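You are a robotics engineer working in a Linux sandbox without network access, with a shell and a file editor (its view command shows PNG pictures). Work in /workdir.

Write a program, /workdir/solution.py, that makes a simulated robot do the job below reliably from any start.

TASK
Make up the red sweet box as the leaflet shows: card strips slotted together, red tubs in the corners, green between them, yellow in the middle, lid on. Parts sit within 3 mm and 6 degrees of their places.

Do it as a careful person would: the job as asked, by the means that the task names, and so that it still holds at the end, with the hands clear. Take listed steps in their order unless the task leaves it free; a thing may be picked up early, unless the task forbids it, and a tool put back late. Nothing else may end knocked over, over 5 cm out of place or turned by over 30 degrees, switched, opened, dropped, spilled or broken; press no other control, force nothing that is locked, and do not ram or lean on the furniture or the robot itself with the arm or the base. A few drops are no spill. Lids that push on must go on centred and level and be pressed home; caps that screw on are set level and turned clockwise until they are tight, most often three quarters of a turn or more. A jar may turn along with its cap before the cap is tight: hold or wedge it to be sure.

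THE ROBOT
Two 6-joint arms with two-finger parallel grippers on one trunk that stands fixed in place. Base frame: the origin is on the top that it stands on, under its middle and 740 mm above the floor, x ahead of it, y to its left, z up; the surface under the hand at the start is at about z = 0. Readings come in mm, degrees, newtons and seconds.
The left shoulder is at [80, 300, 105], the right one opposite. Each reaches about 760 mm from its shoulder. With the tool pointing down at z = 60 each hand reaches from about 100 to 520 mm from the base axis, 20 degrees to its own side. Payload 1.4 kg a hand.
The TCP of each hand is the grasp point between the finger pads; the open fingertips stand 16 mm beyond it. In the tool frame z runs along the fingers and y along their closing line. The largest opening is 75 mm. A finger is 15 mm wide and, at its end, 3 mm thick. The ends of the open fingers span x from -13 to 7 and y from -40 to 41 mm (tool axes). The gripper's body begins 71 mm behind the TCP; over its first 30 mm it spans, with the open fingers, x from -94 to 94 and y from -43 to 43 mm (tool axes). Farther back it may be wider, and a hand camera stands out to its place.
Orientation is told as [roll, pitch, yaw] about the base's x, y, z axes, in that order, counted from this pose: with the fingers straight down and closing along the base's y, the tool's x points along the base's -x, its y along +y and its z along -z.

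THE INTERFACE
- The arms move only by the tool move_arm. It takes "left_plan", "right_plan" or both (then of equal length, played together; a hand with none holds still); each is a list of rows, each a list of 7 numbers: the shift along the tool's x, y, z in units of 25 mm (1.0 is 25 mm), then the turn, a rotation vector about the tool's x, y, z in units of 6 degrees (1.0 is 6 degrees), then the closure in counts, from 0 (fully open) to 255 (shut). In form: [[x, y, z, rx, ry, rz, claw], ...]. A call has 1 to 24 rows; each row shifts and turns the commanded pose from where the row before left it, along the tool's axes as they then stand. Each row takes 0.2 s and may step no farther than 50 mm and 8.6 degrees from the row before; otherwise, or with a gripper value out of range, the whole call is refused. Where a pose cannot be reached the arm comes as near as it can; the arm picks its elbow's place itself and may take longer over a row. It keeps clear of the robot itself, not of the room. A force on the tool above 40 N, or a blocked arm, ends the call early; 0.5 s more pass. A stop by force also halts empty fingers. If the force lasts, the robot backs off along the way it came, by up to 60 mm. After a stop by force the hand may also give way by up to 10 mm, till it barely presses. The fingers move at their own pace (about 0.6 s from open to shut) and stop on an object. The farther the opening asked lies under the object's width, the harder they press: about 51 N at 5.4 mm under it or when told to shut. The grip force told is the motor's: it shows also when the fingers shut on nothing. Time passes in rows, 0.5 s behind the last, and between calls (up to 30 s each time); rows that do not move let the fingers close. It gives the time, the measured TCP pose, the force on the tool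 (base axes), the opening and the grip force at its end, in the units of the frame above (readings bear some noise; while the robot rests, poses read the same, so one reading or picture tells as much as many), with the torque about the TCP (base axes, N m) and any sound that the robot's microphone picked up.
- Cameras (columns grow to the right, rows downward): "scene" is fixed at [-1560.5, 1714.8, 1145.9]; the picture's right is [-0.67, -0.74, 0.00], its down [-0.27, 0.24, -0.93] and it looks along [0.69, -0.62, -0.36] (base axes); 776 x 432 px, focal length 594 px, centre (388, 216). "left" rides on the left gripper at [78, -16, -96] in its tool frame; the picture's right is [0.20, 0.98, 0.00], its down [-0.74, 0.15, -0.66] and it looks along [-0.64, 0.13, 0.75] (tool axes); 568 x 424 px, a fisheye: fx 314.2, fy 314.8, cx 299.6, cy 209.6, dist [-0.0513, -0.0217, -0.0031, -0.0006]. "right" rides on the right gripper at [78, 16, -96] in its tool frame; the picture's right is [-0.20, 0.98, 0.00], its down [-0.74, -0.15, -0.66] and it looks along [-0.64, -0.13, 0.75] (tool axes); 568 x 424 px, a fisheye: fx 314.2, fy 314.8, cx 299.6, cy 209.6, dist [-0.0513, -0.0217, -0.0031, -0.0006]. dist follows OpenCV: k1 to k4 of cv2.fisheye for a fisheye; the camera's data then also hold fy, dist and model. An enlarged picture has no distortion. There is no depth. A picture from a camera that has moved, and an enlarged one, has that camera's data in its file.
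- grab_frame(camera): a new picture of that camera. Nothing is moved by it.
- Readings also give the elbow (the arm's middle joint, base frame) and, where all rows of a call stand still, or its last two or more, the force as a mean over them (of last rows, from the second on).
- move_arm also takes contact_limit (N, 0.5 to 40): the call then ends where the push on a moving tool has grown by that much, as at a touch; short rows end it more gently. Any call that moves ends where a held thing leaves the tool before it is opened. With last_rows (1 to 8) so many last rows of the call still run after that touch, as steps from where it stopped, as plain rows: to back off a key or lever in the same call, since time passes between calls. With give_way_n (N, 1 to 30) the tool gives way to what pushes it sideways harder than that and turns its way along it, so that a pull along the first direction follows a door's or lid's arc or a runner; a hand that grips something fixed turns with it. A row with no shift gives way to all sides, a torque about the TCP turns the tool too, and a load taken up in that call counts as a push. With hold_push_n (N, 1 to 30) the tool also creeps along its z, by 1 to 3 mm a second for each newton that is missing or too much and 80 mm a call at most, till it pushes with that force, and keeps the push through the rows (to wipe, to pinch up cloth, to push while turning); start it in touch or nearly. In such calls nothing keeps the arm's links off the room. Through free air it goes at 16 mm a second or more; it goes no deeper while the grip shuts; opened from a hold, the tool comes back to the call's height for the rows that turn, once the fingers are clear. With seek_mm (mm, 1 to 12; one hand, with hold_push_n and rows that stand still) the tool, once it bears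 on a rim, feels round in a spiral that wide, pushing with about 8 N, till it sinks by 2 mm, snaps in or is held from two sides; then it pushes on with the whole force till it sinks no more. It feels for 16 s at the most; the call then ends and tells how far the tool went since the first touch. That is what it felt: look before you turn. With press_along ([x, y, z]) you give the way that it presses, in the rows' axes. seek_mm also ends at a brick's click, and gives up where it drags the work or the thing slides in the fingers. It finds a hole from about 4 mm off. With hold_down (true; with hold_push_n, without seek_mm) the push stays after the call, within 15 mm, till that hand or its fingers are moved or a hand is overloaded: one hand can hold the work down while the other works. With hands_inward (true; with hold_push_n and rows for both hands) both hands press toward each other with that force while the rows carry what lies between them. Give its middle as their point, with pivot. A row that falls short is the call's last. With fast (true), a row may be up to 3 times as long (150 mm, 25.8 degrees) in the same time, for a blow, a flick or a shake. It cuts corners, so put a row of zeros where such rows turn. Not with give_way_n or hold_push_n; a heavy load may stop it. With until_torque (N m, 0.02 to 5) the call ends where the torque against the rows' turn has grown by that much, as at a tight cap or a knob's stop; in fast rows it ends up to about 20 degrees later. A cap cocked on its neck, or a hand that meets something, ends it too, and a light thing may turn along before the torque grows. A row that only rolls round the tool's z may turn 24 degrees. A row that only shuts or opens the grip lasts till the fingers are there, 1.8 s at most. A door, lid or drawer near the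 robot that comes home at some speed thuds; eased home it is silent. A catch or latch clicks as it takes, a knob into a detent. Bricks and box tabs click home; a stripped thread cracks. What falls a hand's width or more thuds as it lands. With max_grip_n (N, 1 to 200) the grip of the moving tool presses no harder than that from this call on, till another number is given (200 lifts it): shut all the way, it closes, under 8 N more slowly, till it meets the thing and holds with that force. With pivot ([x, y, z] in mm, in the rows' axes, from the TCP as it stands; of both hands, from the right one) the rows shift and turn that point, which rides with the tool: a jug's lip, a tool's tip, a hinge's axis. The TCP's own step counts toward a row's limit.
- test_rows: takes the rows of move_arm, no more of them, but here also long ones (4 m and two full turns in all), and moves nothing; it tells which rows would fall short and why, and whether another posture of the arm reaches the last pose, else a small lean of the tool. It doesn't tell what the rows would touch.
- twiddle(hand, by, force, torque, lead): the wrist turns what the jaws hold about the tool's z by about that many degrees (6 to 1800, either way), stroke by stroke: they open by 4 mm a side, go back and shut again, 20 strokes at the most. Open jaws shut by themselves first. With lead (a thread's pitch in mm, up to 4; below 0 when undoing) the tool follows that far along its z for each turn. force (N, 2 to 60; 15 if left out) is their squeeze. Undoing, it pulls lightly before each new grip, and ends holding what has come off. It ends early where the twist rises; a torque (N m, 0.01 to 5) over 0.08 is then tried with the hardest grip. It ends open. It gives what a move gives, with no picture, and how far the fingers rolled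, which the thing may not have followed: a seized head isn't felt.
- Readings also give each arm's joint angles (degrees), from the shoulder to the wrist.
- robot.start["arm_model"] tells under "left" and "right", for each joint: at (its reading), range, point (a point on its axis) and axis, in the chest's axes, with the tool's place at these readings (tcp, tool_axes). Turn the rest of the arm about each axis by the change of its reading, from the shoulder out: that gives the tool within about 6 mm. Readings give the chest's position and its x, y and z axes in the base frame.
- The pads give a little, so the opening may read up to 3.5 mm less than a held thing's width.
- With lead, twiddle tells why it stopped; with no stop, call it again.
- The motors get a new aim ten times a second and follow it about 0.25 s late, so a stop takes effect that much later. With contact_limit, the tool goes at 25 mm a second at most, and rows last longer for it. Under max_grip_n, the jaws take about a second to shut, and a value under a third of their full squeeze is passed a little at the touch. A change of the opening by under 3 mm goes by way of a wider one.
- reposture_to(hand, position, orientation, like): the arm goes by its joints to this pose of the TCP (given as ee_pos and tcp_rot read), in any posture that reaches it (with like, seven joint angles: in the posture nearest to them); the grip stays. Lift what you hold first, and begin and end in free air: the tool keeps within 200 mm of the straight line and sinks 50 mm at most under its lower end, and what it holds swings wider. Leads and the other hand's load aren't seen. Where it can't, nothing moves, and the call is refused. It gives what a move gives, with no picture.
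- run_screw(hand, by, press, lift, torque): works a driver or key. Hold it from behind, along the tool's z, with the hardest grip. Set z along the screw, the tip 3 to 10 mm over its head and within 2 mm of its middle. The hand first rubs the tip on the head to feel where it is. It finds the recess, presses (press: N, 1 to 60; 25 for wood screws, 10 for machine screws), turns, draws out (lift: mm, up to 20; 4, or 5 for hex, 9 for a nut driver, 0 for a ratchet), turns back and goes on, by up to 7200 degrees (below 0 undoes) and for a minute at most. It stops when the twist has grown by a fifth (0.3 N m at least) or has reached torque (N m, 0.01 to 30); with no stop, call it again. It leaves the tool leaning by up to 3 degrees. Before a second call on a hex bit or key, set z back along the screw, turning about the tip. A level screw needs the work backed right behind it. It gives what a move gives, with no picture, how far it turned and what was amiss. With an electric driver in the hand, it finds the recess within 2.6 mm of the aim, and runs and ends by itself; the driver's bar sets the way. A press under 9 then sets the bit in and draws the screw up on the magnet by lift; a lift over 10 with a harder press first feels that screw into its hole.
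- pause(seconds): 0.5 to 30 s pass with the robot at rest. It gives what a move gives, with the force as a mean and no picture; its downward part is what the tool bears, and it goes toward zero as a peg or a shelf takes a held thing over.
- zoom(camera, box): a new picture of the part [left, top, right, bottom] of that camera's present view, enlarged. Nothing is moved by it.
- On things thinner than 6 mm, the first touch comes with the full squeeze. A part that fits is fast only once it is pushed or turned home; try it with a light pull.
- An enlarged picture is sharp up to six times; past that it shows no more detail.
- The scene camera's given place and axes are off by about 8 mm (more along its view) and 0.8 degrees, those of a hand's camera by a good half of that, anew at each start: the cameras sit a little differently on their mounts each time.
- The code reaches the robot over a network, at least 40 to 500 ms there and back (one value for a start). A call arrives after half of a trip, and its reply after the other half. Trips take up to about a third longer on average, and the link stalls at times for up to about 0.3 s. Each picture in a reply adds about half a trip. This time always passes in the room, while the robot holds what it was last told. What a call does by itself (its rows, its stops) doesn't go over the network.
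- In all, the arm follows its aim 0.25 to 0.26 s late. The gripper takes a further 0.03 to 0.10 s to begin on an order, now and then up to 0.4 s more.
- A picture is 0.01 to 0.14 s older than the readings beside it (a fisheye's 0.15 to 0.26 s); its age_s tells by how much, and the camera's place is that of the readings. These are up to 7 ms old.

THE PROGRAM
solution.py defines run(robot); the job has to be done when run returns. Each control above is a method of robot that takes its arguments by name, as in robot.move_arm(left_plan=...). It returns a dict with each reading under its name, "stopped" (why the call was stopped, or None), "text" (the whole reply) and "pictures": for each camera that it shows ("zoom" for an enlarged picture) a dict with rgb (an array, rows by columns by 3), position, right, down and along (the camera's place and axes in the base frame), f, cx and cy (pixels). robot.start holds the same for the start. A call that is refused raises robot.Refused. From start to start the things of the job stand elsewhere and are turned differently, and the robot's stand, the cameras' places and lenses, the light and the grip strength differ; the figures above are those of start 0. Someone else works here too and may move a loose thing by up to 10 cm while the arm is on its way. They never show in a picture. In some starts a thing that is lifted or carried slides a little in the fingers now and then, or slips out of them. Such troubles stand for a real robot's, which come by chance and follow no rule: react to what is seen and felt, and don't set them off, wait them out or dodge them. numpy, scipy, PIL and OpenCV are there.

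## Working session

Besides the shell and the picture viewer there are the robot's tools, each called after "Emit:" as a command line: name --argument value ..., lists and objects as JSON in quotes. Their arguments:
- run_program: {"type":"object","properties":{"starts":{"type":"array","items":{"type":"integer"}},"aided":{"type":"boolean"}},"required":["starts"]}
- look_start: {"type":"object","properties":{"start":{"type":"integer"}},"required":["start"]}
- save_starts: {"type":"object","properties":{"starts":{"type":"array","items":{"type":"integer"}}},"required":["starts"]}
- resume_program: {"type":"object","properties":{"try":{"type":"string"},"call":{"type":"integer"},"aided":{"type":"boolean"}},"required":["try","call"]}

Start 0 reads:
t: 0.0
left_ee_pos: [397.7, 294.9, 115.6]
left_tcp_rot: [-0.5, 0.5, 0.1]
left_wrist_force: [-0.2, -0.3, 0.1]
left_wrist_torque: [0.02, -0.02, 0.01]
left_opening: 74.9
left_grip_force: 0.0
left_joint angles: [0.5, 25.1, 0.0, 76.1, 79.3, 89.5, 0.6]
left_elbow: [192.0, 298.9, 343.9]
right_ee_pos: [398.5, -294.9, 120.8]
right_tcp_rot: [0.6, 1.2, -0.3]
right_wrist_force: [-0.3, -0.4, -0.3]
right_wrist_torque: [0.0, -0.02, 0.02]
right_opening: 74.9
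right_grip_force: 0.3
right_joint angles: [0.5, 26.0, 0.0, 73.7, 81.5, 89.3, 0.7]
right_elbow: [196.0, -299.0, 342.1]
chest position: [-0.1, -0.1, 104.8]
chest axes: [[1.0, 0.0, 0.0], [0.0, 1.0, 0.0], [0.0, 0.0, 1.0]]
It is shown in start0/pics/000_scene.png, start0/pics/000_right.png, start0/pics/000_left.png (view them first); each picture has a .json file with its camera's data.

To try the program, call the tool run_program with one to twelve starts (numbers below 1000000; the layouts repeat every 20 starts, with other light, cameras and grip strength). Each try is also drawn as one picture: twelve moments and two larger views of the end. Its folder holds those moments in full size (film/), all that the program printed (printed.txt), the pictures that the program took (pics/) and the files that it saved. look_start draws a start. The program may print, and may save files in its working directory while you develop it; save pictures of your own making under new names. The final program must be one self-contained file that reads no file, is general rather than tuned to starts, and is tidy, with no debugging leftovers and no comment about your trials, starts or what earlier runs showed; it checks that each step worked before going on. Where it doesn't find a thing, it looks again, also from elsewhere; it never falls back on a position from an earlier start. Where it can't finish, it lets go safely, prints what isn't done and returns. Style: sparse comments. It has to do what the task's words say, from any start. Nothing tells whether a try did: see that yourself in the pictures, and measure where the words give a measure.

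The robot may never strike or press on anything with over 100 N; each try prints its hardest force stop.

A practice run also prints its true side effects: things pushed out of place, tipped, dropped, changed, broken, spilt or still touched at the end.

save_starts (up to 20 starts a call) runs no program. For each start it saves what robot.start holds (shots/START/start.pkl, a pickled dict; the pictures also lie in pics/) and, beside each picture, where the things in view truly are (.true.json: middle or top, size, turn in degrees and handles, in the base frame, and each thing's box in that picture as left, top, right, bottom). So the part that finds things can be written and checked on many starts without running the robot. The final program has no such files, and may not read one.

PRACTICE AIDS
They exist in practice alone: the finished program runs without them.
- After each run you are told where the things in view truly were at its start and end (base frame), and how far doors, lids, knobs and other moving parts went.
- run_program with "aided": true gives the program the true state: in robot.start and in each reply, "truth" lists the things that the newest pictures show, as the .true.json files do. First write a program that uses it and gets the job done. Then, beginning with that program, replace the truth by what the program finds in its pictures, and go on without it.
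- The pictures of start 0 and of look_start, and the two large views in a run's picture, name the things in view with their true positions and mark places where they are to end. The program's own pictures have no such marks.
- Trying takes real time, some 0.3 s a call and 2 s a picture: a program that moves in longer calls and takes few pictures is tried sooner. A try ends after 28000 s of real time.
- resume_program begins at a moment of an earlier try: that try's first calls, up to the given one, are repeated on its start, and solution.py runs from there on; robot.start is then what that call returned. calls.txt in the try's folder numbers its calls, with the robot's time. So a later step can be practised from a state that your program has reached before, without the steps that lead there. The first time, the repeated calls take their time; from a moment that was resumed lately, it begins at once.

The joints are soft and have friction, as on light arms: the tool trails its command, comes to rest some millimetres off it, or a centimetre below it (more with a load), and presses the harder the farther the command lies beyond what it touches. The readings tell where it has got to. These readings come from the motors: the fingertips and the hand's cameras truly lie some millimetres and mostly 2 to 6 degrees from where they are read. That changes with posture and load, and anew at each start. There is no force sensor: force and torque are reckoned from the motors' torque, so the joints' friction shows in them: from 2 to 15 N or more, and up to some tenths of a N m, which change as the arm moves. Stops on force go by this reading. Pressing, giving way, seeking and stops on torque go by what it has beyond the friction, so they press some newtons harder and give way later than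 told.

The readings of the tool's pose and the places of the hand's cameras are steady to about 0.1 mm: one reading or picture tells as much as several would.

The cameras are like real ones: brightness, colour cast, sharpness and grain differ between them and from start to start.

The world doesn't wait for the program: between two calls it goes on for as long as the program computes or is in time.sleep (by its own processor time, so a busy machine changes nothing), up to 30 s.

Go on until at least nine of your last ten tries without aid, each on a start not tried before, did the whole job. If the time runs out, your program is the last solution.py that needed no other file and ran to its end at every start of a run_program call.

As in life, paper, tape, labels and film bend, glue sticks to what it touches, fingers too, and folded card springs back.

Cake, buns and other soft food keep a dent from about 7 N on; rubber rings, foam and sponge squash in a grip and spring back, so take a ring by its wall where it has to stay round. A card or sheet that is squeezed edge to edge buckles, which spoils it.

```bash
cd /workdir && ls -laR . | head -50 && cat start0/pics/*.json && nproc && free -g && python3 -V
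```

```text
.:
total 16
drwxr-xr-x  4 agent agent 4096 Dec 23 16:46 .
drwxr-xr-x 22 root  root  4096 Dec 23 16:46 ..
drwxr-xr-x  2 agent agent 4096 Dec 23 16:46 pics
drwxr-xr-x  3 agent agent 4096 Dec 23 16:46 start0

./pics:
total 8
drwxr-xr-x 2 agent agent 4096 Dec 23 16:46 .
drwxr-xr-x 4 agent agent 4096 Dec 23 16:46 ..

./start0:
total 12
drwxr-xr-x 3 agent agent 4096 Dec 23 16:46 .
drwxr-xr-x 4 agent agent 4096 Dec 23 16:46 ..
drwxr-xr-x 2 agent agent 4096 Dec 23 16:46 pics

./start0/pics:
total 1100
drwxr-xr-x 2 agent agent   4096 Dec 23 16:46 .
drwxr-xr-x 3 agent agent   4096 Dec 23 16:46 ..
-rw-r--r-- 1 agent agent    274 Jan  1  1970 000_left.json
-rw-r--r-- 1 agent agent 307224 Jan  1  1970 000_left.png
-rw-r--r-- 1 agent agent    276 Jan  1  1970 000_right.json
-rw-r--r-- 1 agent agent 297940 Jan  1  1970 000_right.png
-rw-r--r-- 1 agent agent    199 Jan  1  1970 000_scene.json
-rw-r--r-- 1 agent agent 494549 Jan  1  1970 000_scene.png
{"position": [320.7, 278.7, 212.6], "right": [-0.2046, 0.9788, -0.007], "down": [0.7434, 0.1602, 0.6494], "along": [0.6367, 0.1276, -0.7604], "f": 314.2, "cx": 299.6, "cy": 209.6, "fy": 314.8, "dist": [-0.0513, -0.0217, -0.0031, -0.0006], "model": "fisheye", "age_s": 0.177}{"position": [323.1, -278.9, 218.8], "right": [0.2079, 0.9781, 0.0076], "down": [0.7503, -0.1644, 0.6403], "along": [0.6275, -0.1275, -0.7681], "f": 314.2, "cx": 299.6, "cy": 209.6, "fy": 314.8, "dist": [-0.0513, -0.0217, -0.0031, -0.0006], "model": "fisheye", "age_s": 0.152}{"position": [-1560.5, 1714.8, 1145.9], "right": [-0.6686, -0.7436, 0.0], "down": [-0.2707, 0.2434, -0.9314], "along": [0.6926, -0.6228, -0.364], "f": 593.5, "cx": 388.0, "cy": 216.0, "age_s": 0.137}2
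               total        used        free      shared  buff/cache   available
Mem:               3           0           3           0           0           3
Swap:              0           0           0
Python 3.13.15
```

View /workdir/start0/pics/000_scene.png

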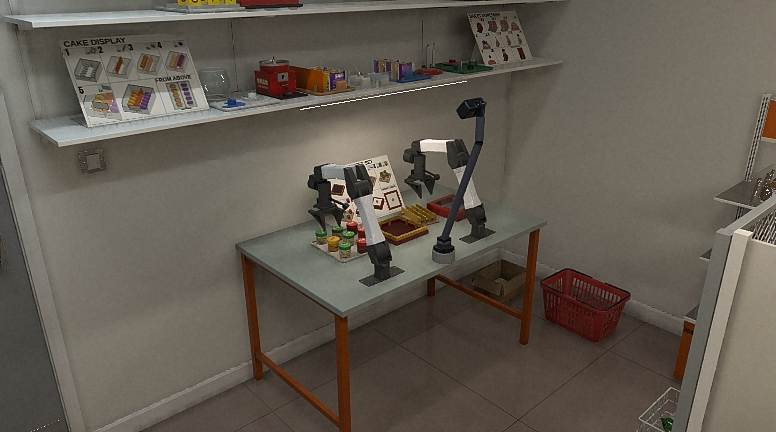

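View /workdir/start0/pics/000_right.png

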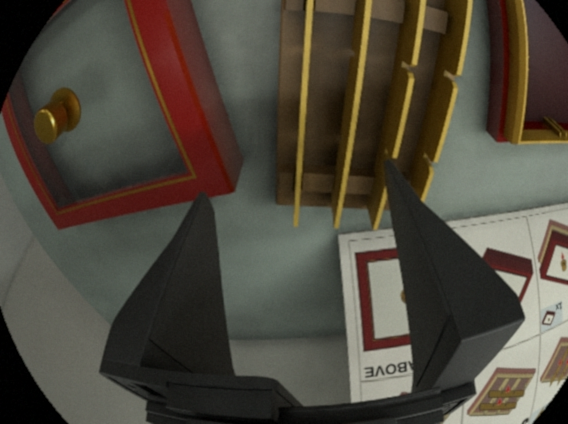

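View /workdir/start0/pics/000_left.png

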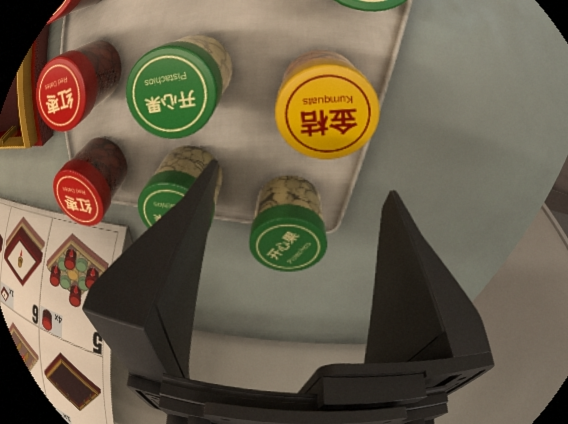

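Emit:
look_start --start 0

```text
t: 0.0
left_ee_pos: [397.7, 294.9, 115.6]
left_tcp_rot: [-0.5, 0.5, 0.1]
left_wrist_force: [-0.2, -0.3, 0.1]
left_wrist_torque: [0.02, -0.02, 0.01]
left_opening: 74.9
left_grip_force: 0.0
left_joint angles: [0.5, 25.1, 0.0, 76.1, 79.3, 89.5, 0.6]
left_elbow: [192.0, 298.9, 343.9]
right_ee_pos: [398.5, -294.9, 120.8]
right_tcp_rot: [0.6, 1.2, -0.3]
right_wrist_force: [-0.3, -0.4, -0.3]
right_wrist_torque: [0.0, -0.02, 0.02]
right_opening: 74.9
right_grip_force: 0.3
right_joint angles: [0.5, 26.0, 0.0, 73.7, 81.5, 89.3, 0.7]
right_elbow: [196.0, -299.0, 342.1]
chest position: [-0.1, -0.1, 104.8]
chest axes: [[1.0, 0.0, 0.0], [0.0, 1.0, 0.0], [0.0, 0.0, 1.0]]
pictures: runs/001_start0/pics/000_scene.png, runs/001_start0/pics/000_right.png, runs/001_start0/pics/000_left.png
```

Emit:
save_starts --starts '[0,1,2,3,4,5,6,7,8,9,10,11,12,13,14,15,16,17,18,19]'

```text
shots/0: start.pkl, 
shots/1: start.pkl, 
shots/2: start.pkl, 
shots/3: start.pkl, pics/000_scene.true.json, pics/000_right.true.json, pics/000_left.true.json
shots/4: start.pkl, pics/000_scene.true.json, pics/000_right.true.json, pics/000_left.true.json
shots/5: start.pkl, pics/000_scene.true.json, pics/000_right.true.json, pics/000_left.true.json
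shots/6: start.pkl, pics/000_scene.true.json, pics/000_right.true.json, pics/000_left.true.json
shots/7: start.pkl, 
shots/8: start.pkl, 
shots/9: start.pkl, 
shots/10: start.pkl, 
shots/11: start.pkl, 
shots/12: start.pkl, 
shots/13: start.pkl, pics/000_scene.true.json, pics/000_right.true.json, pics/000_left.true.json
shots/14: start.pkl, pics/000_scene.true.json, pics/000_right.true.json, pics/000_left.true.json
shots/15: start.pkl, 
shots/16: start.pkl, 
shots/17: start.pkl, 
shots/18: start.pkl, 
shots/19: start.pkl, pics/000_scene.true.json, pics/000_right.true.json, pics/000_left.true.json
```

```bash
cd /workdir && find shots runs | head -100; for f in shots/3/pics/*.true.json; do echo $f; cat $f; echo; done
```

```text
shots
shots/3
shots/3/start.pkl
shots/3/pics
shots/3/pics/000_scene.png
shots/3/pics/000_left.json
shots/3/pics/000_left.png
shots/3/pics/000_scene.json
shots/3/pics/000_scene.true.json
shots/3/pics/000_right.true.json
shots/3/pics/000_right.png
shots/3/pics/000_left.true.json
shots/3/pics/000_right.json
shots/8
shots/8/start.pkl
shots/8/pics
shots/8/pics/000_scene.png
shots/8/pics/000_left.json
shots/8/pics/000_left.png
shots/8/pics/000_scene.json
shots/8/pics/000_right.png
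shots/8/pics/000_right.json
shots/5
shots/5/start.pkl
shots/5/pics
shots/5/pics/000_scene.png
shots/5/pics/000_left.json
shots/5/pics/000_left.png
shots/5/pics/000_scene.json
shots/5/pics/000_scene.true.json
shots/5/pics/000_right.true.json
shots/5/pics/000_right.png
shots/5/pics/000_left.true.json
shots/5/pics/000_right.json
shots/17
shots/17/start.pkl
shots/17/pics
shots/17/pics/000_scene.png
shots/17/pics/000_left.json
shots/17/pics/000_left.png
shots/17/pics/000_scene.json
shots/17/pics/000_right.png
shots/17/pics/000_right.json
shots/9
shots/9/start.pkl
shots/9/pics
shots/9/pics/000_scene.png
shots/9/pics/000_left.json
shots/9/pics/000_left.png
shots/9/pics/000_scene.json
shots/9/pics/000_right.png
shots/9/pics/000_right.json
shots/2
shots/2/start.pkl
shots/2/pics
shots/2/pics/000_scene.png
shots/2/pics/000_left.json
shots/2/pics/000_left.png
shots/2/pics/000_scene.json
shots/2/pics/000_right.png
shots/2/pics/000_right.json
shots/11
shots/11/start.pkl
shots/11/pics
shots/11/pics/000_scene.png
shots/11/pics/000_left.json
shots/11/pics/000_left.png
shots/11/pics/000_scene.json
shots/11/pics/000_right.png
shots/11/pics/000_right.json
shots/13
shots/13/start.pkl
shots/13/pics
shots/13/pics/000_scene.png
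shots/13/pics/000_left.json
shots/13/pics/000_left.png
shots/13/pics/000_scene.json
shots/13/pics/000_scene.true.json
shots/13/pics/000_right.true.json
shots/13/pics/000_right.png
shots/13/pics/000_left.true.json
shots/13/pics/000_right.json
shots/6
shots/6/start.pkl
shots/6/pics
shots/6/pics/000_scene.png
shots/6/pics/000_left.json
shots/6/pics/000_left.png
shots/6/pics/000_scene.json
shots/6/pics/000_scene.true.json
shots/6/pics/000_right.true.json
shots/6/pics/000_right.png
shots/6/pics/000_left.true.json
shots/6/pics/000_right.json
shots/14
shots/14/start.pkl
shots/14/pics
shots/14/pics/000_scene.png
shots/14/pics/000_left.json
shots/14/pics/000_left.png
shots/3/pics/000_left.true.json
{"time_s": 0.0, "things": [{"name": "red sweet box", "centre": [395.0, -85.0, 20.0], "size": [208.0, 208.0, 40.0], "yaw": -87.0, "tilt": 0, "foot_top_z": [0.0, 40.0], "box": [-18, -10, 98, 207]}, {"name": "slotted card strip", "centre": [402.0, -268.0, 25.0], "size": [184.0, 3.0, 34.0], "yaw": 0.0, "tilt": 0, "foot_top_z": [8.0, 42.0]}, {"name": "slotted card strip", "centre": [401.0, -298.0, 25.0], "size": [184.0, 3.0, 34.0], "yaw": 0.0, "tilt": 0, "foot_top_z": [8.0, 42.0]}, {"name": "slotted card strip", "centre": [401.0, -328.0, 25.0], "size": [184.0, 3.0, 34.0], "yaw": 0.0, "tilt": 180, "foot_top_z": [8.0, 42.0]}, {"name": "slotted card strip", "centre": [401.0, -358.0, 25.0], "size": [184.0, 3.0, 34.0], "yaw": 0.0, "tilt": 180, "foot_top_z": [8.0, 42.0]}, {"name": "pistachio tub", "centre": [291.0, 264.0, 35.0], "size": [54.0, 54.0, 54.0], "yaw": -115.0, "tilt": 0, "foot_top_z": [8.0, 62.0], "box": [181, -102, 323, -7]}, {"name": "red date tub", "centre": [291.0, 180.0, 35.0], "size": [54.0, 54.0, 54.0], "yaw": -68.0, "tilt": 0, "foot_top_z": [8.0, 62.0], "box": [36, -99, 213, 48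]}, {"name": "red date tub", "centre": [291.0, 96.0, 35.0], "size": [54.0, 54.0, 54.0], "yaw": -71.0, "tilt": 0, "foot_top_z": [8.0, 62.0], "box": [9, -64, 126, 65]}, {"name": "kumquat tub", "centre": [375.0, 264.0, 35.0], "size": [54.0, 54.0, 54.0], "yaw": -74.0, "tilt": 0, "foot_top_z": [8.0, 62.0], "box": [193, 28, 305, 140]}, {"name": "pistachio tub", "centre": [375.0, 180.0, 35.0], "size": [54.0, 54.0, 54.0], "yaw": -77.0, "tilt": 0, "foot_top_z": [8.0, 62.0], "box": [67, 30, 183, 146]}, {"name": "red date tub", "centre": [375.0, 96.0, 35.0], "size": [54.0, 54.0, 54.0], "yaw": -80.0, "tilt": 0, "foot_top_z": [8.0, 62.0], "box": [5, 46, 94, 155]}, {"name": "pistachio tub", "centre": [458.0, 277.0, 35.0], "size": [54.0, 54.0, 54.0], "yaw": -20.0, "tilt": 0, "foot_top_z": [8.0, 62.0], "box": [231, 145, 315, 247]}, {"name": "pistachio tub", "centre": [461.0, 171.0, 35.0], "size": [54.0, 54.0, 54.0], "yaw": 15.0, "tilt": 0, "foot_top_z": [8.0, 62.0], "box": [96, 142, 179, 239]}, {"name": "red date tub", "centre": [459.0, 96.0, 35.0], "size": [54.0, 54.0, 54.0], "yaw": -89.0, "tilt": 0, "foot_top_z": [8.0, 62.0], "box": [38, 141, 108, 230]}, {"name": "sweet box lid", "centre": [438.0, -533.0, 36.0], "size": [208.0, 208.0, 72.0], "yaw": -73.0, "tilt": 0, "foot_top_z": [0.0, 72.0]}, {"name": "strip rack", "centre": [401.0, -313.0, 10.0], "size": [124.0, 200.0, 20.0], "yaw": -90.0, "tilt": 0, "foot_top_z": [0.0, 20.0]}]}
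shots/3/pics/000_right.true.json
{"time_s": 0.0, "things": [{"name": "red sweet box", "centre": [395.0, -85.0, 20.0], "size": [208.0, 208.0, 40.0], "yaw": -87.0, "tilt": 0, "foot_top_z": [0.0, 40.0], "box": [382, -84, 617, 216]}, {"name": "slotted card strip", "centre": [402.0, -268.0, 25.0], "size": [184.0, 3.0, 34.0], "yaw": 0.0, "tilt": 0, "foot_top_z": [8.0, 42.0], "box": [318, -24, 360, 232]}, {"name": "slotted card strip", "centre": [401.0, -298.0, 25.0], "size": [184.0, 3.0, 34.0], "yaw": 0.0, "tilt": 0, "foot_top_z": [8.0, 42.0], "box": [258, -17, 322, 236]}, {"name": "slotted card strip", "centre": [401.0, -328.0, 25.0], "size": [184.0, 3.0, 34.0], "yaw": 0.0, "tilt": 180, "foot_top_z": [8.0, 42.0], "box": [196, -9, 288, 240]}, {"name": "slotted card strip", "centre": [401.0, -358.0, 25.0], "size": [184.0, 3.0, 34.0], "yaw": 0.0, "tilt": 180, "foot_top_z": [8.0, 42.0], "box": [147, 0, 261, 244]}, {"name": "pistachio tub", "centre": [291.0, 264.0, 35.0], "size": [54.0, 54.0, 54.0], "yaw": -115.0, "tilt": 0, "foot_top_z": [8.0, 62.0]}, {"name": "red date tub", "centre": [291.0, 180.0, 35.0], "size": [54.0, 54.0, 54.0], "yaw": -68.0, "tilt": 0, "foot_top_z": [8.0, 62.0]}, {"name": "red date tub", "centre": [291.0, 96.0, 35.0], "size": [54.0, 54.0, 54.0], "yaw": -71.0, "tilt": 0, "foot_top_z": [8.0, 62.0]}, {"name": "kumquat tub", "centre": [375.0, 264.0, 35.0], "size": [54.0, 54.0, 54.0], "yaw": -74.0, "tilt": 0, "foot_top_z": [8.0, 62.0]}, {"name": "pistachio tub", "centre": [375.0, 180.0, 35.0], "size": [54.0, 54.0, 54.0], "yaw": -77.0, "tilt": 0, "foot_top_z": [8.0, 62.0]}, {"name": "red date tub", "centre": [375.0, 96.0, 35.0], "size": [54.0, 54.0, 54.0], "yaw": -80.0, "tilt": 0, "foot_top_z": [8.0, 62.0]}, {"name": "pistachio tub", "centre": [458.0, 277.0, 35.0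], "size": [54.0, 54.0, 54.0], "yaw": -20.0, "tilt": 0, "foot_top_z": [8.0, 62.0]}, {"name": "pistachio tub", "centre": [461.0, 171.0, 35.0], "size": [54.0, 54.0, 54.0], "yaw": 15.0, "tilt": 0, "foot_top_z": [8.0, 62.0]}, {"name": "red date tub", "centre": [459.0, 96.0, 35.0], "size": [54.0, 54.0, 54.0], "yaw": -89.0, "tilt": 0, "foot_top_z": [8.0, 62.0], "box": [595, 124, 616, 183]}, {"name": "sweet box lid", "centre": [438.0, -533.0, 36.0], "size": [208.0, 208.0, 72.0], "yaw": -73.0, "tilt": 0, "foot_top_z": [0.0, 72.0], "box": [6, 31, 206, 318]}, {"name": "strip rack", "centre": [401.0, -313.0, 10.0], "size": [124.0, 200.0, 20.0], "yaw": -90.0, "tilt": 0, "foot_top_z": [0.0, 20.0], "box": [143, -29, 372, 226]}]}
shots/3/pics/000_scene.true.json
{"time_s": 0.0, "things": [{"name": "red sweet box", "centre": [395.0, -85.0, 20.0], "size": [208.0, 208.0, 40.0], "yaw": -87.0, "tilt": 0, "foot_top_z": [0.0, 40.0], "box": [326, 169, 414, 236]}, {"name": "slotted card strip", "centre": [402.0, -268.0, 25.0], "size": [184.0, 3.0, 34.0], "yaw": 0.0, "tilt": 0, "foot_top_z": [8.0, 42.0], "box": [396, 227, 441, 266]}, {"name": "slotted card strip", "centre": [401.0, -298.0, 25.0], "size": [184.0, 3.0, 34.0], "yaw": 0.0, "tilt": 0, "foot_top_z": [8.0, 42.0], "box": [403, 233, 450, 273]}, {"name": "slotted card strip", "centre": [401.0, -328.0, 25.0], "size": [184.0, 3.0, 34.0], "yaw": 0.0, "tilt": 180, "foot_top_z": [8.0, 42.0], "box": [411, 235, 458, 279]}, {"name": "slotted card strip", "centre": [401.0, -358.0, 25.0], "size": [184.0, 3.0, 34.0], "yaw": 0.0, "tilt": 180, "foot_top_z": [8.0, 42.0], "box": [419, 242, 465, 287]}, {"name": "pistachio tub", "centre": [291.0, 264.0, 35.0], "size": [54.0, 54.0, 54.0], "yaw": -115.0, "tilt": 0, "foot_top_z": [8.0, 62.0], "box": [265, 146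, 284, 169]}, {"name": "red date tub", "centre": [291.0, 180.0, 35.0], "size": [54.0, 54.0, 54.0], "yaw": -68.0, "tilt": 0, "foot_top_z": [8.0, 62.0], "box": [282, 161, 301, 184]}, {"name": "red date tub", "centre": [291.0, 96.0, 35.0], "size": [54.0, 54.0, 54.0], "yaw": -71.0, "tilt": 0, "foot_top_z": [8.0, 62.0], "box": [299, 177, 318, 200]}, {"name": "kumquat tub", "centre": [375.0, 264.0, 35.0], "size": [54.0, 54.0, 54.0], "yaw": -74.0, "tilt": 0, "foot_top_z": [8.0, 62.0], "box": [287, 132, 305, 155]}, {"name": "pistachio tub", "centre": [375.0, 180.0, 35.0], "size": [54.0, 54.0, 54.0], "yaw": -77.0, "tilt": 0, "foot_top_z": [8.0, 62.0], "box": [303, 147, 322, 170]}, {"name": "red date tub", "centre": [375.0, 96.0, 35.0], "size": [54.0, 54.0, 54.0], "yaw": -80.0, "tilt": 0, "foot_top_z": [8.0, 62.0], "box": [321, 162, 339, 185]}, {"name": "pistachio tub", "centre": [458.0, 277.0, 35.0], "size": [54.0, 54.0, 54.0], "yaw": -20.0, "tilt": 0, "foot_top_z": [8.0, 62.0], "box": [305, 117, 322, 139]}, {"name": "pistachio tub", "centre": [461.0, 171.0, 35.0], "size": [54.0, 54.0, 54.0], "yaw": 15.0, "tilt": 0, "foot_top_z": [8.0, 62.0], "box": [326, 134, 344, 157]}, {"name": "red date tub", "centre": [459.0, 96.0, 35.0], "size": [54.0, 54.0, 54.0], "yaw": -89.0, "tilt": 0, "foot_top_z": [8.0, 62.0], "box": [342, 147, 359, 171]}, {"name": "sweet box lid", "centre": [438.0, -533.0, 36.0], "size": [208.0, 208.0, 72.0], "yaw": -73.0, "tilt": 0, "foot_top_z": [0.0, 72.0], "box": [446, 249, 549, 350]}, {"name": "strip rack", "centre": [401.0, -313.0, 10.0], "size": [124.0, 200.0, 20.0], "yaw": -90.0, "tilt": 0, "foot_top_z": [0.0, 20.0], "box": [391, 226, 470, 293]}]}
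```

View /workdir/runs/001_start0/pics/000_scene.png

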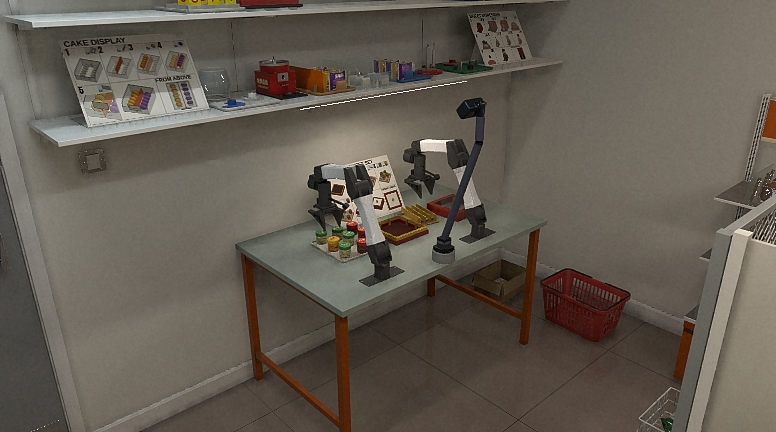

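```bash
cd /workdir && mkdir -p tmp && cat > sheet.py <<'E'
import sys
from PIL import Image, ImageDraw
def sheet(files,out,cols,scale=1.0,labels=None):
    ims=[Image.open(f).convert('RGB') if isinstance(f,str) else f for f in files]
    w=int(max(i.width for i in ims)*scale);h=int(max(i.height for i in ims)*scale)
    rows=(len(ims)+cols-1)//cols
    S=Image.new('RGB',(w*cols,h*rows))
    d=ImageDraw.Draw(S)
    for k,i in enumerate(ims):
        S.paste(i.resize((int(i.width*scale),int(i.height*scale)),Image.LANCZOS),((k%cols)*w,(k//cols)*h))
        d.text(((k%cols)*w+3,(k//cols)*h+3),str(labels[k]) if labels else (files[k].split('/')[-1] if isinstance(files[k],str) else str(k)),fill=(255,255,0))
    S.save(out)
if __name__=='__main__':
    sheet(sys.argv[4:],sys.argv[1],int(sys.argv[2]),float(sys.argv[3]))
E
python3 -c "
from sheet import sheet
sheet([f'shots/{i}/pics/000_scene.png' for i in range(20)],'tmp/scenes.png',4,0.6,list(range(20)))
"
python3 - <<'E'
import pickle,json,glob
for i in range(20):
    s=pickle.load(open(f'/workdir/shots/{i}/start.pkl','rb'))
    p=s['pictures']
    print(i,s['left_ee_pos'],s['right_ee_pos'],p['scene']['position'],p['scene']['rgb'].shape,round(p['scene']['f']),p['left']['rgb'].shape,p['left']['f'],p['left'].get('dist'), p.keys())
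print(s.keys()); print(s['text']); print(json.dumps(s['arm_model']))
print({k:v for k,v in p['left'].items() if k!='rgb'})
E
```

```text
0 [397.7, 294.9, 115.6] [398.5, -294.9, 120.8] [-1560.5  1714.8  1145.9] (432, 776, 3) 594 (424, 568, 3) 314.2 [-0.0513 -0.0217 -0.0031 -0.0006] dict_keys(['scene', 'right', 'left'])
1 [397.2, 294.8, 115.9] [398.0, -294.6, 121.5] [-919.9 -964.4 1246.4] (432, 776, 3) 594 (424, 568, 3) 314.2 [-0.0513 -0.0217 -0.0031 -0.0006] dict_keys(['scene', 'right', 'left'])
2 [397.4, 294.6, 115.5] [398.4, -294.5, 120.3] [-1415.  -1099.   1504.6] (432, 776, 3) 594 (424, 568, 3) 314.2 [-0.0513 -0.0217 -0.0031 -0.0006] dict_keys(['scene', 'right', 'left'])
3 [398.5, 295.5, 112.0] [400.0, -295.0, 119.5] [-275.  -842.8 1485.6] (432, 776, 3) 594 (424, 568, 3) 314.2 [-0.0513 -0.0217 -0.0031 -0.0006] dict_keys(['scene', 'right', 'left'])
4 [396.7, 294.7, 117.3] [396.0, -294.6, 122.8] [-1777.7  2144.3  1124.5] (432, 776, 3) 594 (424, 568, 3) 314.2 [-0.0513 -0.0217 -0.0031 -0.0006] dict_keys(['scene', 'right', 'left'])
5 [398.0, 294.8, 116.1] [397.7, -295.0, 121.7] [-1260.2 -1246.4   480. ] (432, 776, 3) 594 (424, 568, 3) 314.2 [-0.0513 -0.0217 -0.0031 -0.0006] dict_keys(['scene', 'right', 'left'])
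6 [397.7, 294.6, 116.1] [397.8, -294.6, 121.5] [-1337.7  -488.5  1506.4] (432, 776, 3) 594 (424, 568, 3) 314.2 [-0.0513 -0.0217 -0.0031 -0.0006] dict_keys(['scene', 'right', 'left'])
7 [397.0, 294.5, 123.7] [394.5, -294.7, 128.4] [-480.8 -879.1 1272.1] (432, 776, 3) 594 (424, 568, 3) 314.2 [-0.0513 -0.0217 -0.0031 -0.0006] dict_keys(['scene', 'right', 'left'])
8 [399.3, 295.3, 114.4] [398.5, -294.4, 120.4] [-1359.8  -682.8  1383.2] (432, 776, 3) 594 (424, 568, 3) 314.2 [-0.0513 -0.0217 -0.0031 -0.0006] dict_keys(['scene', 'right', 'left'])
9 [399.0, 293.8, 104.7] [394.5, -295.4, 125.1] [-1805.8  -984.9  1276.4] (432, 776, 3) 594 (424, 568, 3) 314.2 [-0.0513 -0.0217 -0.0031 -0.0006] dict_keys(['scene', 'right', 'left'])
10 [398.0, 294.7, 105.1] [396.9, -294.7, 122.1] [-1827.9  -867.9  1347. ] (432, 776, 3) 594 (424, 568, 3) 314.2 [-0.0513 -0.0217 -0.0031 -0.0006] dict_keys(['scene', 'right', 'left'])
11 [398.7, 293.9, 117.1] [398.9, -294.7, 120.5] [-1143.8 -1163.4   749.6] (432, 776, 3) 594 (424, 568, 3) 314.2 [-0.0513 -0.0217 -0.0031 -0.0006] dict_keys(['scene', 'right', 'left'])
12 [397.3, 294.6, 109.8] [398.9, -294.4, 119.8] [-1257.7 -1067.   1518.6] (432, 776, 3) 594 (424, 568, 3) 314.2 [-0.0513 -0.0217 -0.0031 -0.0006] dict_keys(['scene', 'right', 'left'])
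13 [397.6, 294.5, 115.4] [397.8, -295.0, 120.7] [-347.3 -722.6 1592. ] (432, 776, 3) 594 (424, 568, 3) 314.2 [-0.0513 -0.0217 -0.0031 -0.0006] dict_keys(['scene', 'right', 'left'])
14 [391.2, 294.2, 117.0] [398.8, -294.0, 120.5] [ -692.4 -1132.6  1268.7] (432, 776, 3) 594 (424, 568, 3) 314.2 [-0.0513 -0.0217 -0.0031 -0.0006] dict_keys(['scene', 'right', 'left'])
15 [397.9, 294.4, 116.2] [398.7, -295.5, 121.8] [-1075.5  -431.2  1550.4] (432, 776, 3) 594 (424, 568, 3) 314.2 [-0.0513 -0.0217 -0.0031 -0.0006] dict_keys(['scene', 'right', 'left'])
16 [398.0, 295.0, 115.8] [398.3, -294.7, 120.7] [-1219.   -775.5  1282.9] (432, 776, 3) 594 (424, 568, 3) 314.2 [-0.0513 -0.0217 -0.0031 -0.0006] dict_keys(['scene', 'right', 'left'])
17 [399.9, 294.8, 122.0] [395.5, -294.4, 128.3] [-240.4 -847.5 1466.6] (432, 776, 3) 594 (424, 568, 3) 314.2 [-0.0513 -0.0217 -0.0031 -0.0006] dict_keys(['scene', 'right', 'left'])
18 [395.9, 294.3, 115.2] [398.4, -295.2, 120.7] [-1459.9 -1219.8  1152.6] (432, 776, 3) 594 (424, 568, 3) 314.2 [-0.0513 -0.0217 -0.0031 -0.0006] dict_keys(['scene', 'right', 'left'])
19 [397.7, 295.0, 115.3] [398.2, -295.3, 121.1] [-1055.2  1740.3  1512.7] (432, 776, 3) 594 (424, 568, 3) 314.2 [-0.0513 -0.0217 -0.0031 -0.0006] dict_keys(['scene', 'right', 'left'])
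dict_keys(['stopped', 'text', 't', 'left_ee_pos', 'left_tcp_rot', 'left_wrist_force', 'left_wrist_torque', 'left_opening', 'left_grip_force', 'left_joint angles', 'left_elbow', 'right_ee_pos', 'right_tcp_rot', 'right_wrist_force', 'right_wrist_torque', 'right_opening', 'right_grip_force', 'right_joint angles', 'right_elbow', 'chest position', 'chest axes', 'pictures', 'arm_model'])
t: 0.0
left_ee_pos: [397.7, 295.0, 115.3]
left_tcp_rot: [-0.5, 0.6, 0.3]
left_wrist_force: [-0.1, -0.6, -0.6]
left_wrist_torque: [-0.03, -0.03, 0.0]
left_opening: 75.0
left_grip_force: 0.0
left_joint angles: [0.5, 25.1, 0.0, 76.1, 79.4, 89.5, 0.8]
left_elbow: [192.0, 299.1, 344.0]
right_ee_pos: [398.2, -295.3, 121.1]
right_tcp_rot: [0.6, 1.3, 0.5]
right_wrist_force: [0.3, -0.7, -0.1]
right_wrist_torque: [0.0, -0.04, 0.0]
right_opening: 75.0
right_grip_force: 0.1
right_joint angles: [0.5, 26.0, 0.0, 73.6, 81.7, 89.4, 0.0]
right_elbow: [196.0, -298.9, 342.0]
chest position: [-0.2, -0.0, 105.2]
chest axes: [[1.0, 0.0, 0.0], [0.0, 1.0, 0.0], [0.0, 0.0, 1.0]]
{"left": {"at": [0.5, 25.14, 0.0, 76.11, 79.37, 89.47, 0.76], "range": [[-148.0, 173.0], [-88.0, 118.0], [0.0, 0.0], [2.0, 175.0], [-88.0, 88.0], [2.0, 178.0], [-118.0, 118.0]], "point": [[60.0, 300.0, -40.9], [80.0, 299.8, 0.0], [80.0, 299.8, 0.0], [192.2, 298.8, 239.0], [444.1, 296.6, 250.1], [482.8, 296.3, 175.6], [443.0, 296.3, 140.8]], "axis": [[0.0, 0.0, -1.0], [0.0087, 1.0, 0.0], [0.0, 0.0, 0.0], [0.0087, 1.0, 0.0], [0.0087, 1.0, 0.0], [0.9999, -0.0087, -0.0109], [0.011, 0.0092, 0.9999]], "slides": [false, false, false, false, false, false, false], "tcp": [397.5, 294.9, 10.3], "tool_axes": [[-0.9999, -0.0046, 0.011], [-0.0047, 0.9999, -0.0091], [-0.011, -0.0092, -0.9999]]}, "right": {"at": [0.52, 26.05, 0.0, 73.62, 81.66, 89.42, -0.02],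 "range": [[-148.0, 173.0], [-88.0, 118.0], [0.0, 0.0], [2.0, 175.0], [-88.0, 88.0], [2.0, 178.0], [-118.0, 118.0]], "point": [[60.0, -300.0, -40.9], [80.0, -299.8, 0.0], [80.0, -299.8, 0.0], [195.9, -298.7, 237.2], [447.5, -296.5, 255.2], [485.3, -296.1, 180.3], [445.0, -296.1, 146.0]], "axis": [[0.0, 0.0, 1.0], [-0.0091, 1.0, 0.0], [0.0, 0.0, 0.0], [-0.0091, 1.0, 0.0], [-0.0091, 1.0, 0.0], [-0.9997, -0.0091, 0.0231], [-0.0232, 0.0099, -0.9997]], "slides": [false, false, false, false, false, false, false], "tcp": [398.0, -295.3, 16.0], "tool_axes": [[-0.9997, -0.0094, 0.0231], [-0.0092, 0.9999, 0.0101], [-0.0232, 0.0099, -0.9997]]}}
{'position': array([319.6, 279.5, 212.4]), 'right': array([-0.2082,  0.978 , -0.0074]), 'down': array([0.7448, 0.1634, 0.6469]), 'along': array([ 0.6339,  0.1292, -0.7625]), 'f': 314.2, 'cx': 299.6, 'cy': 209.6, 'fy': 314.8, 'dist': array([-0.0513, -0.0217, -0.0031, -0.0006]), 'model': 'fisheye', 'age_s': 0.205}
```

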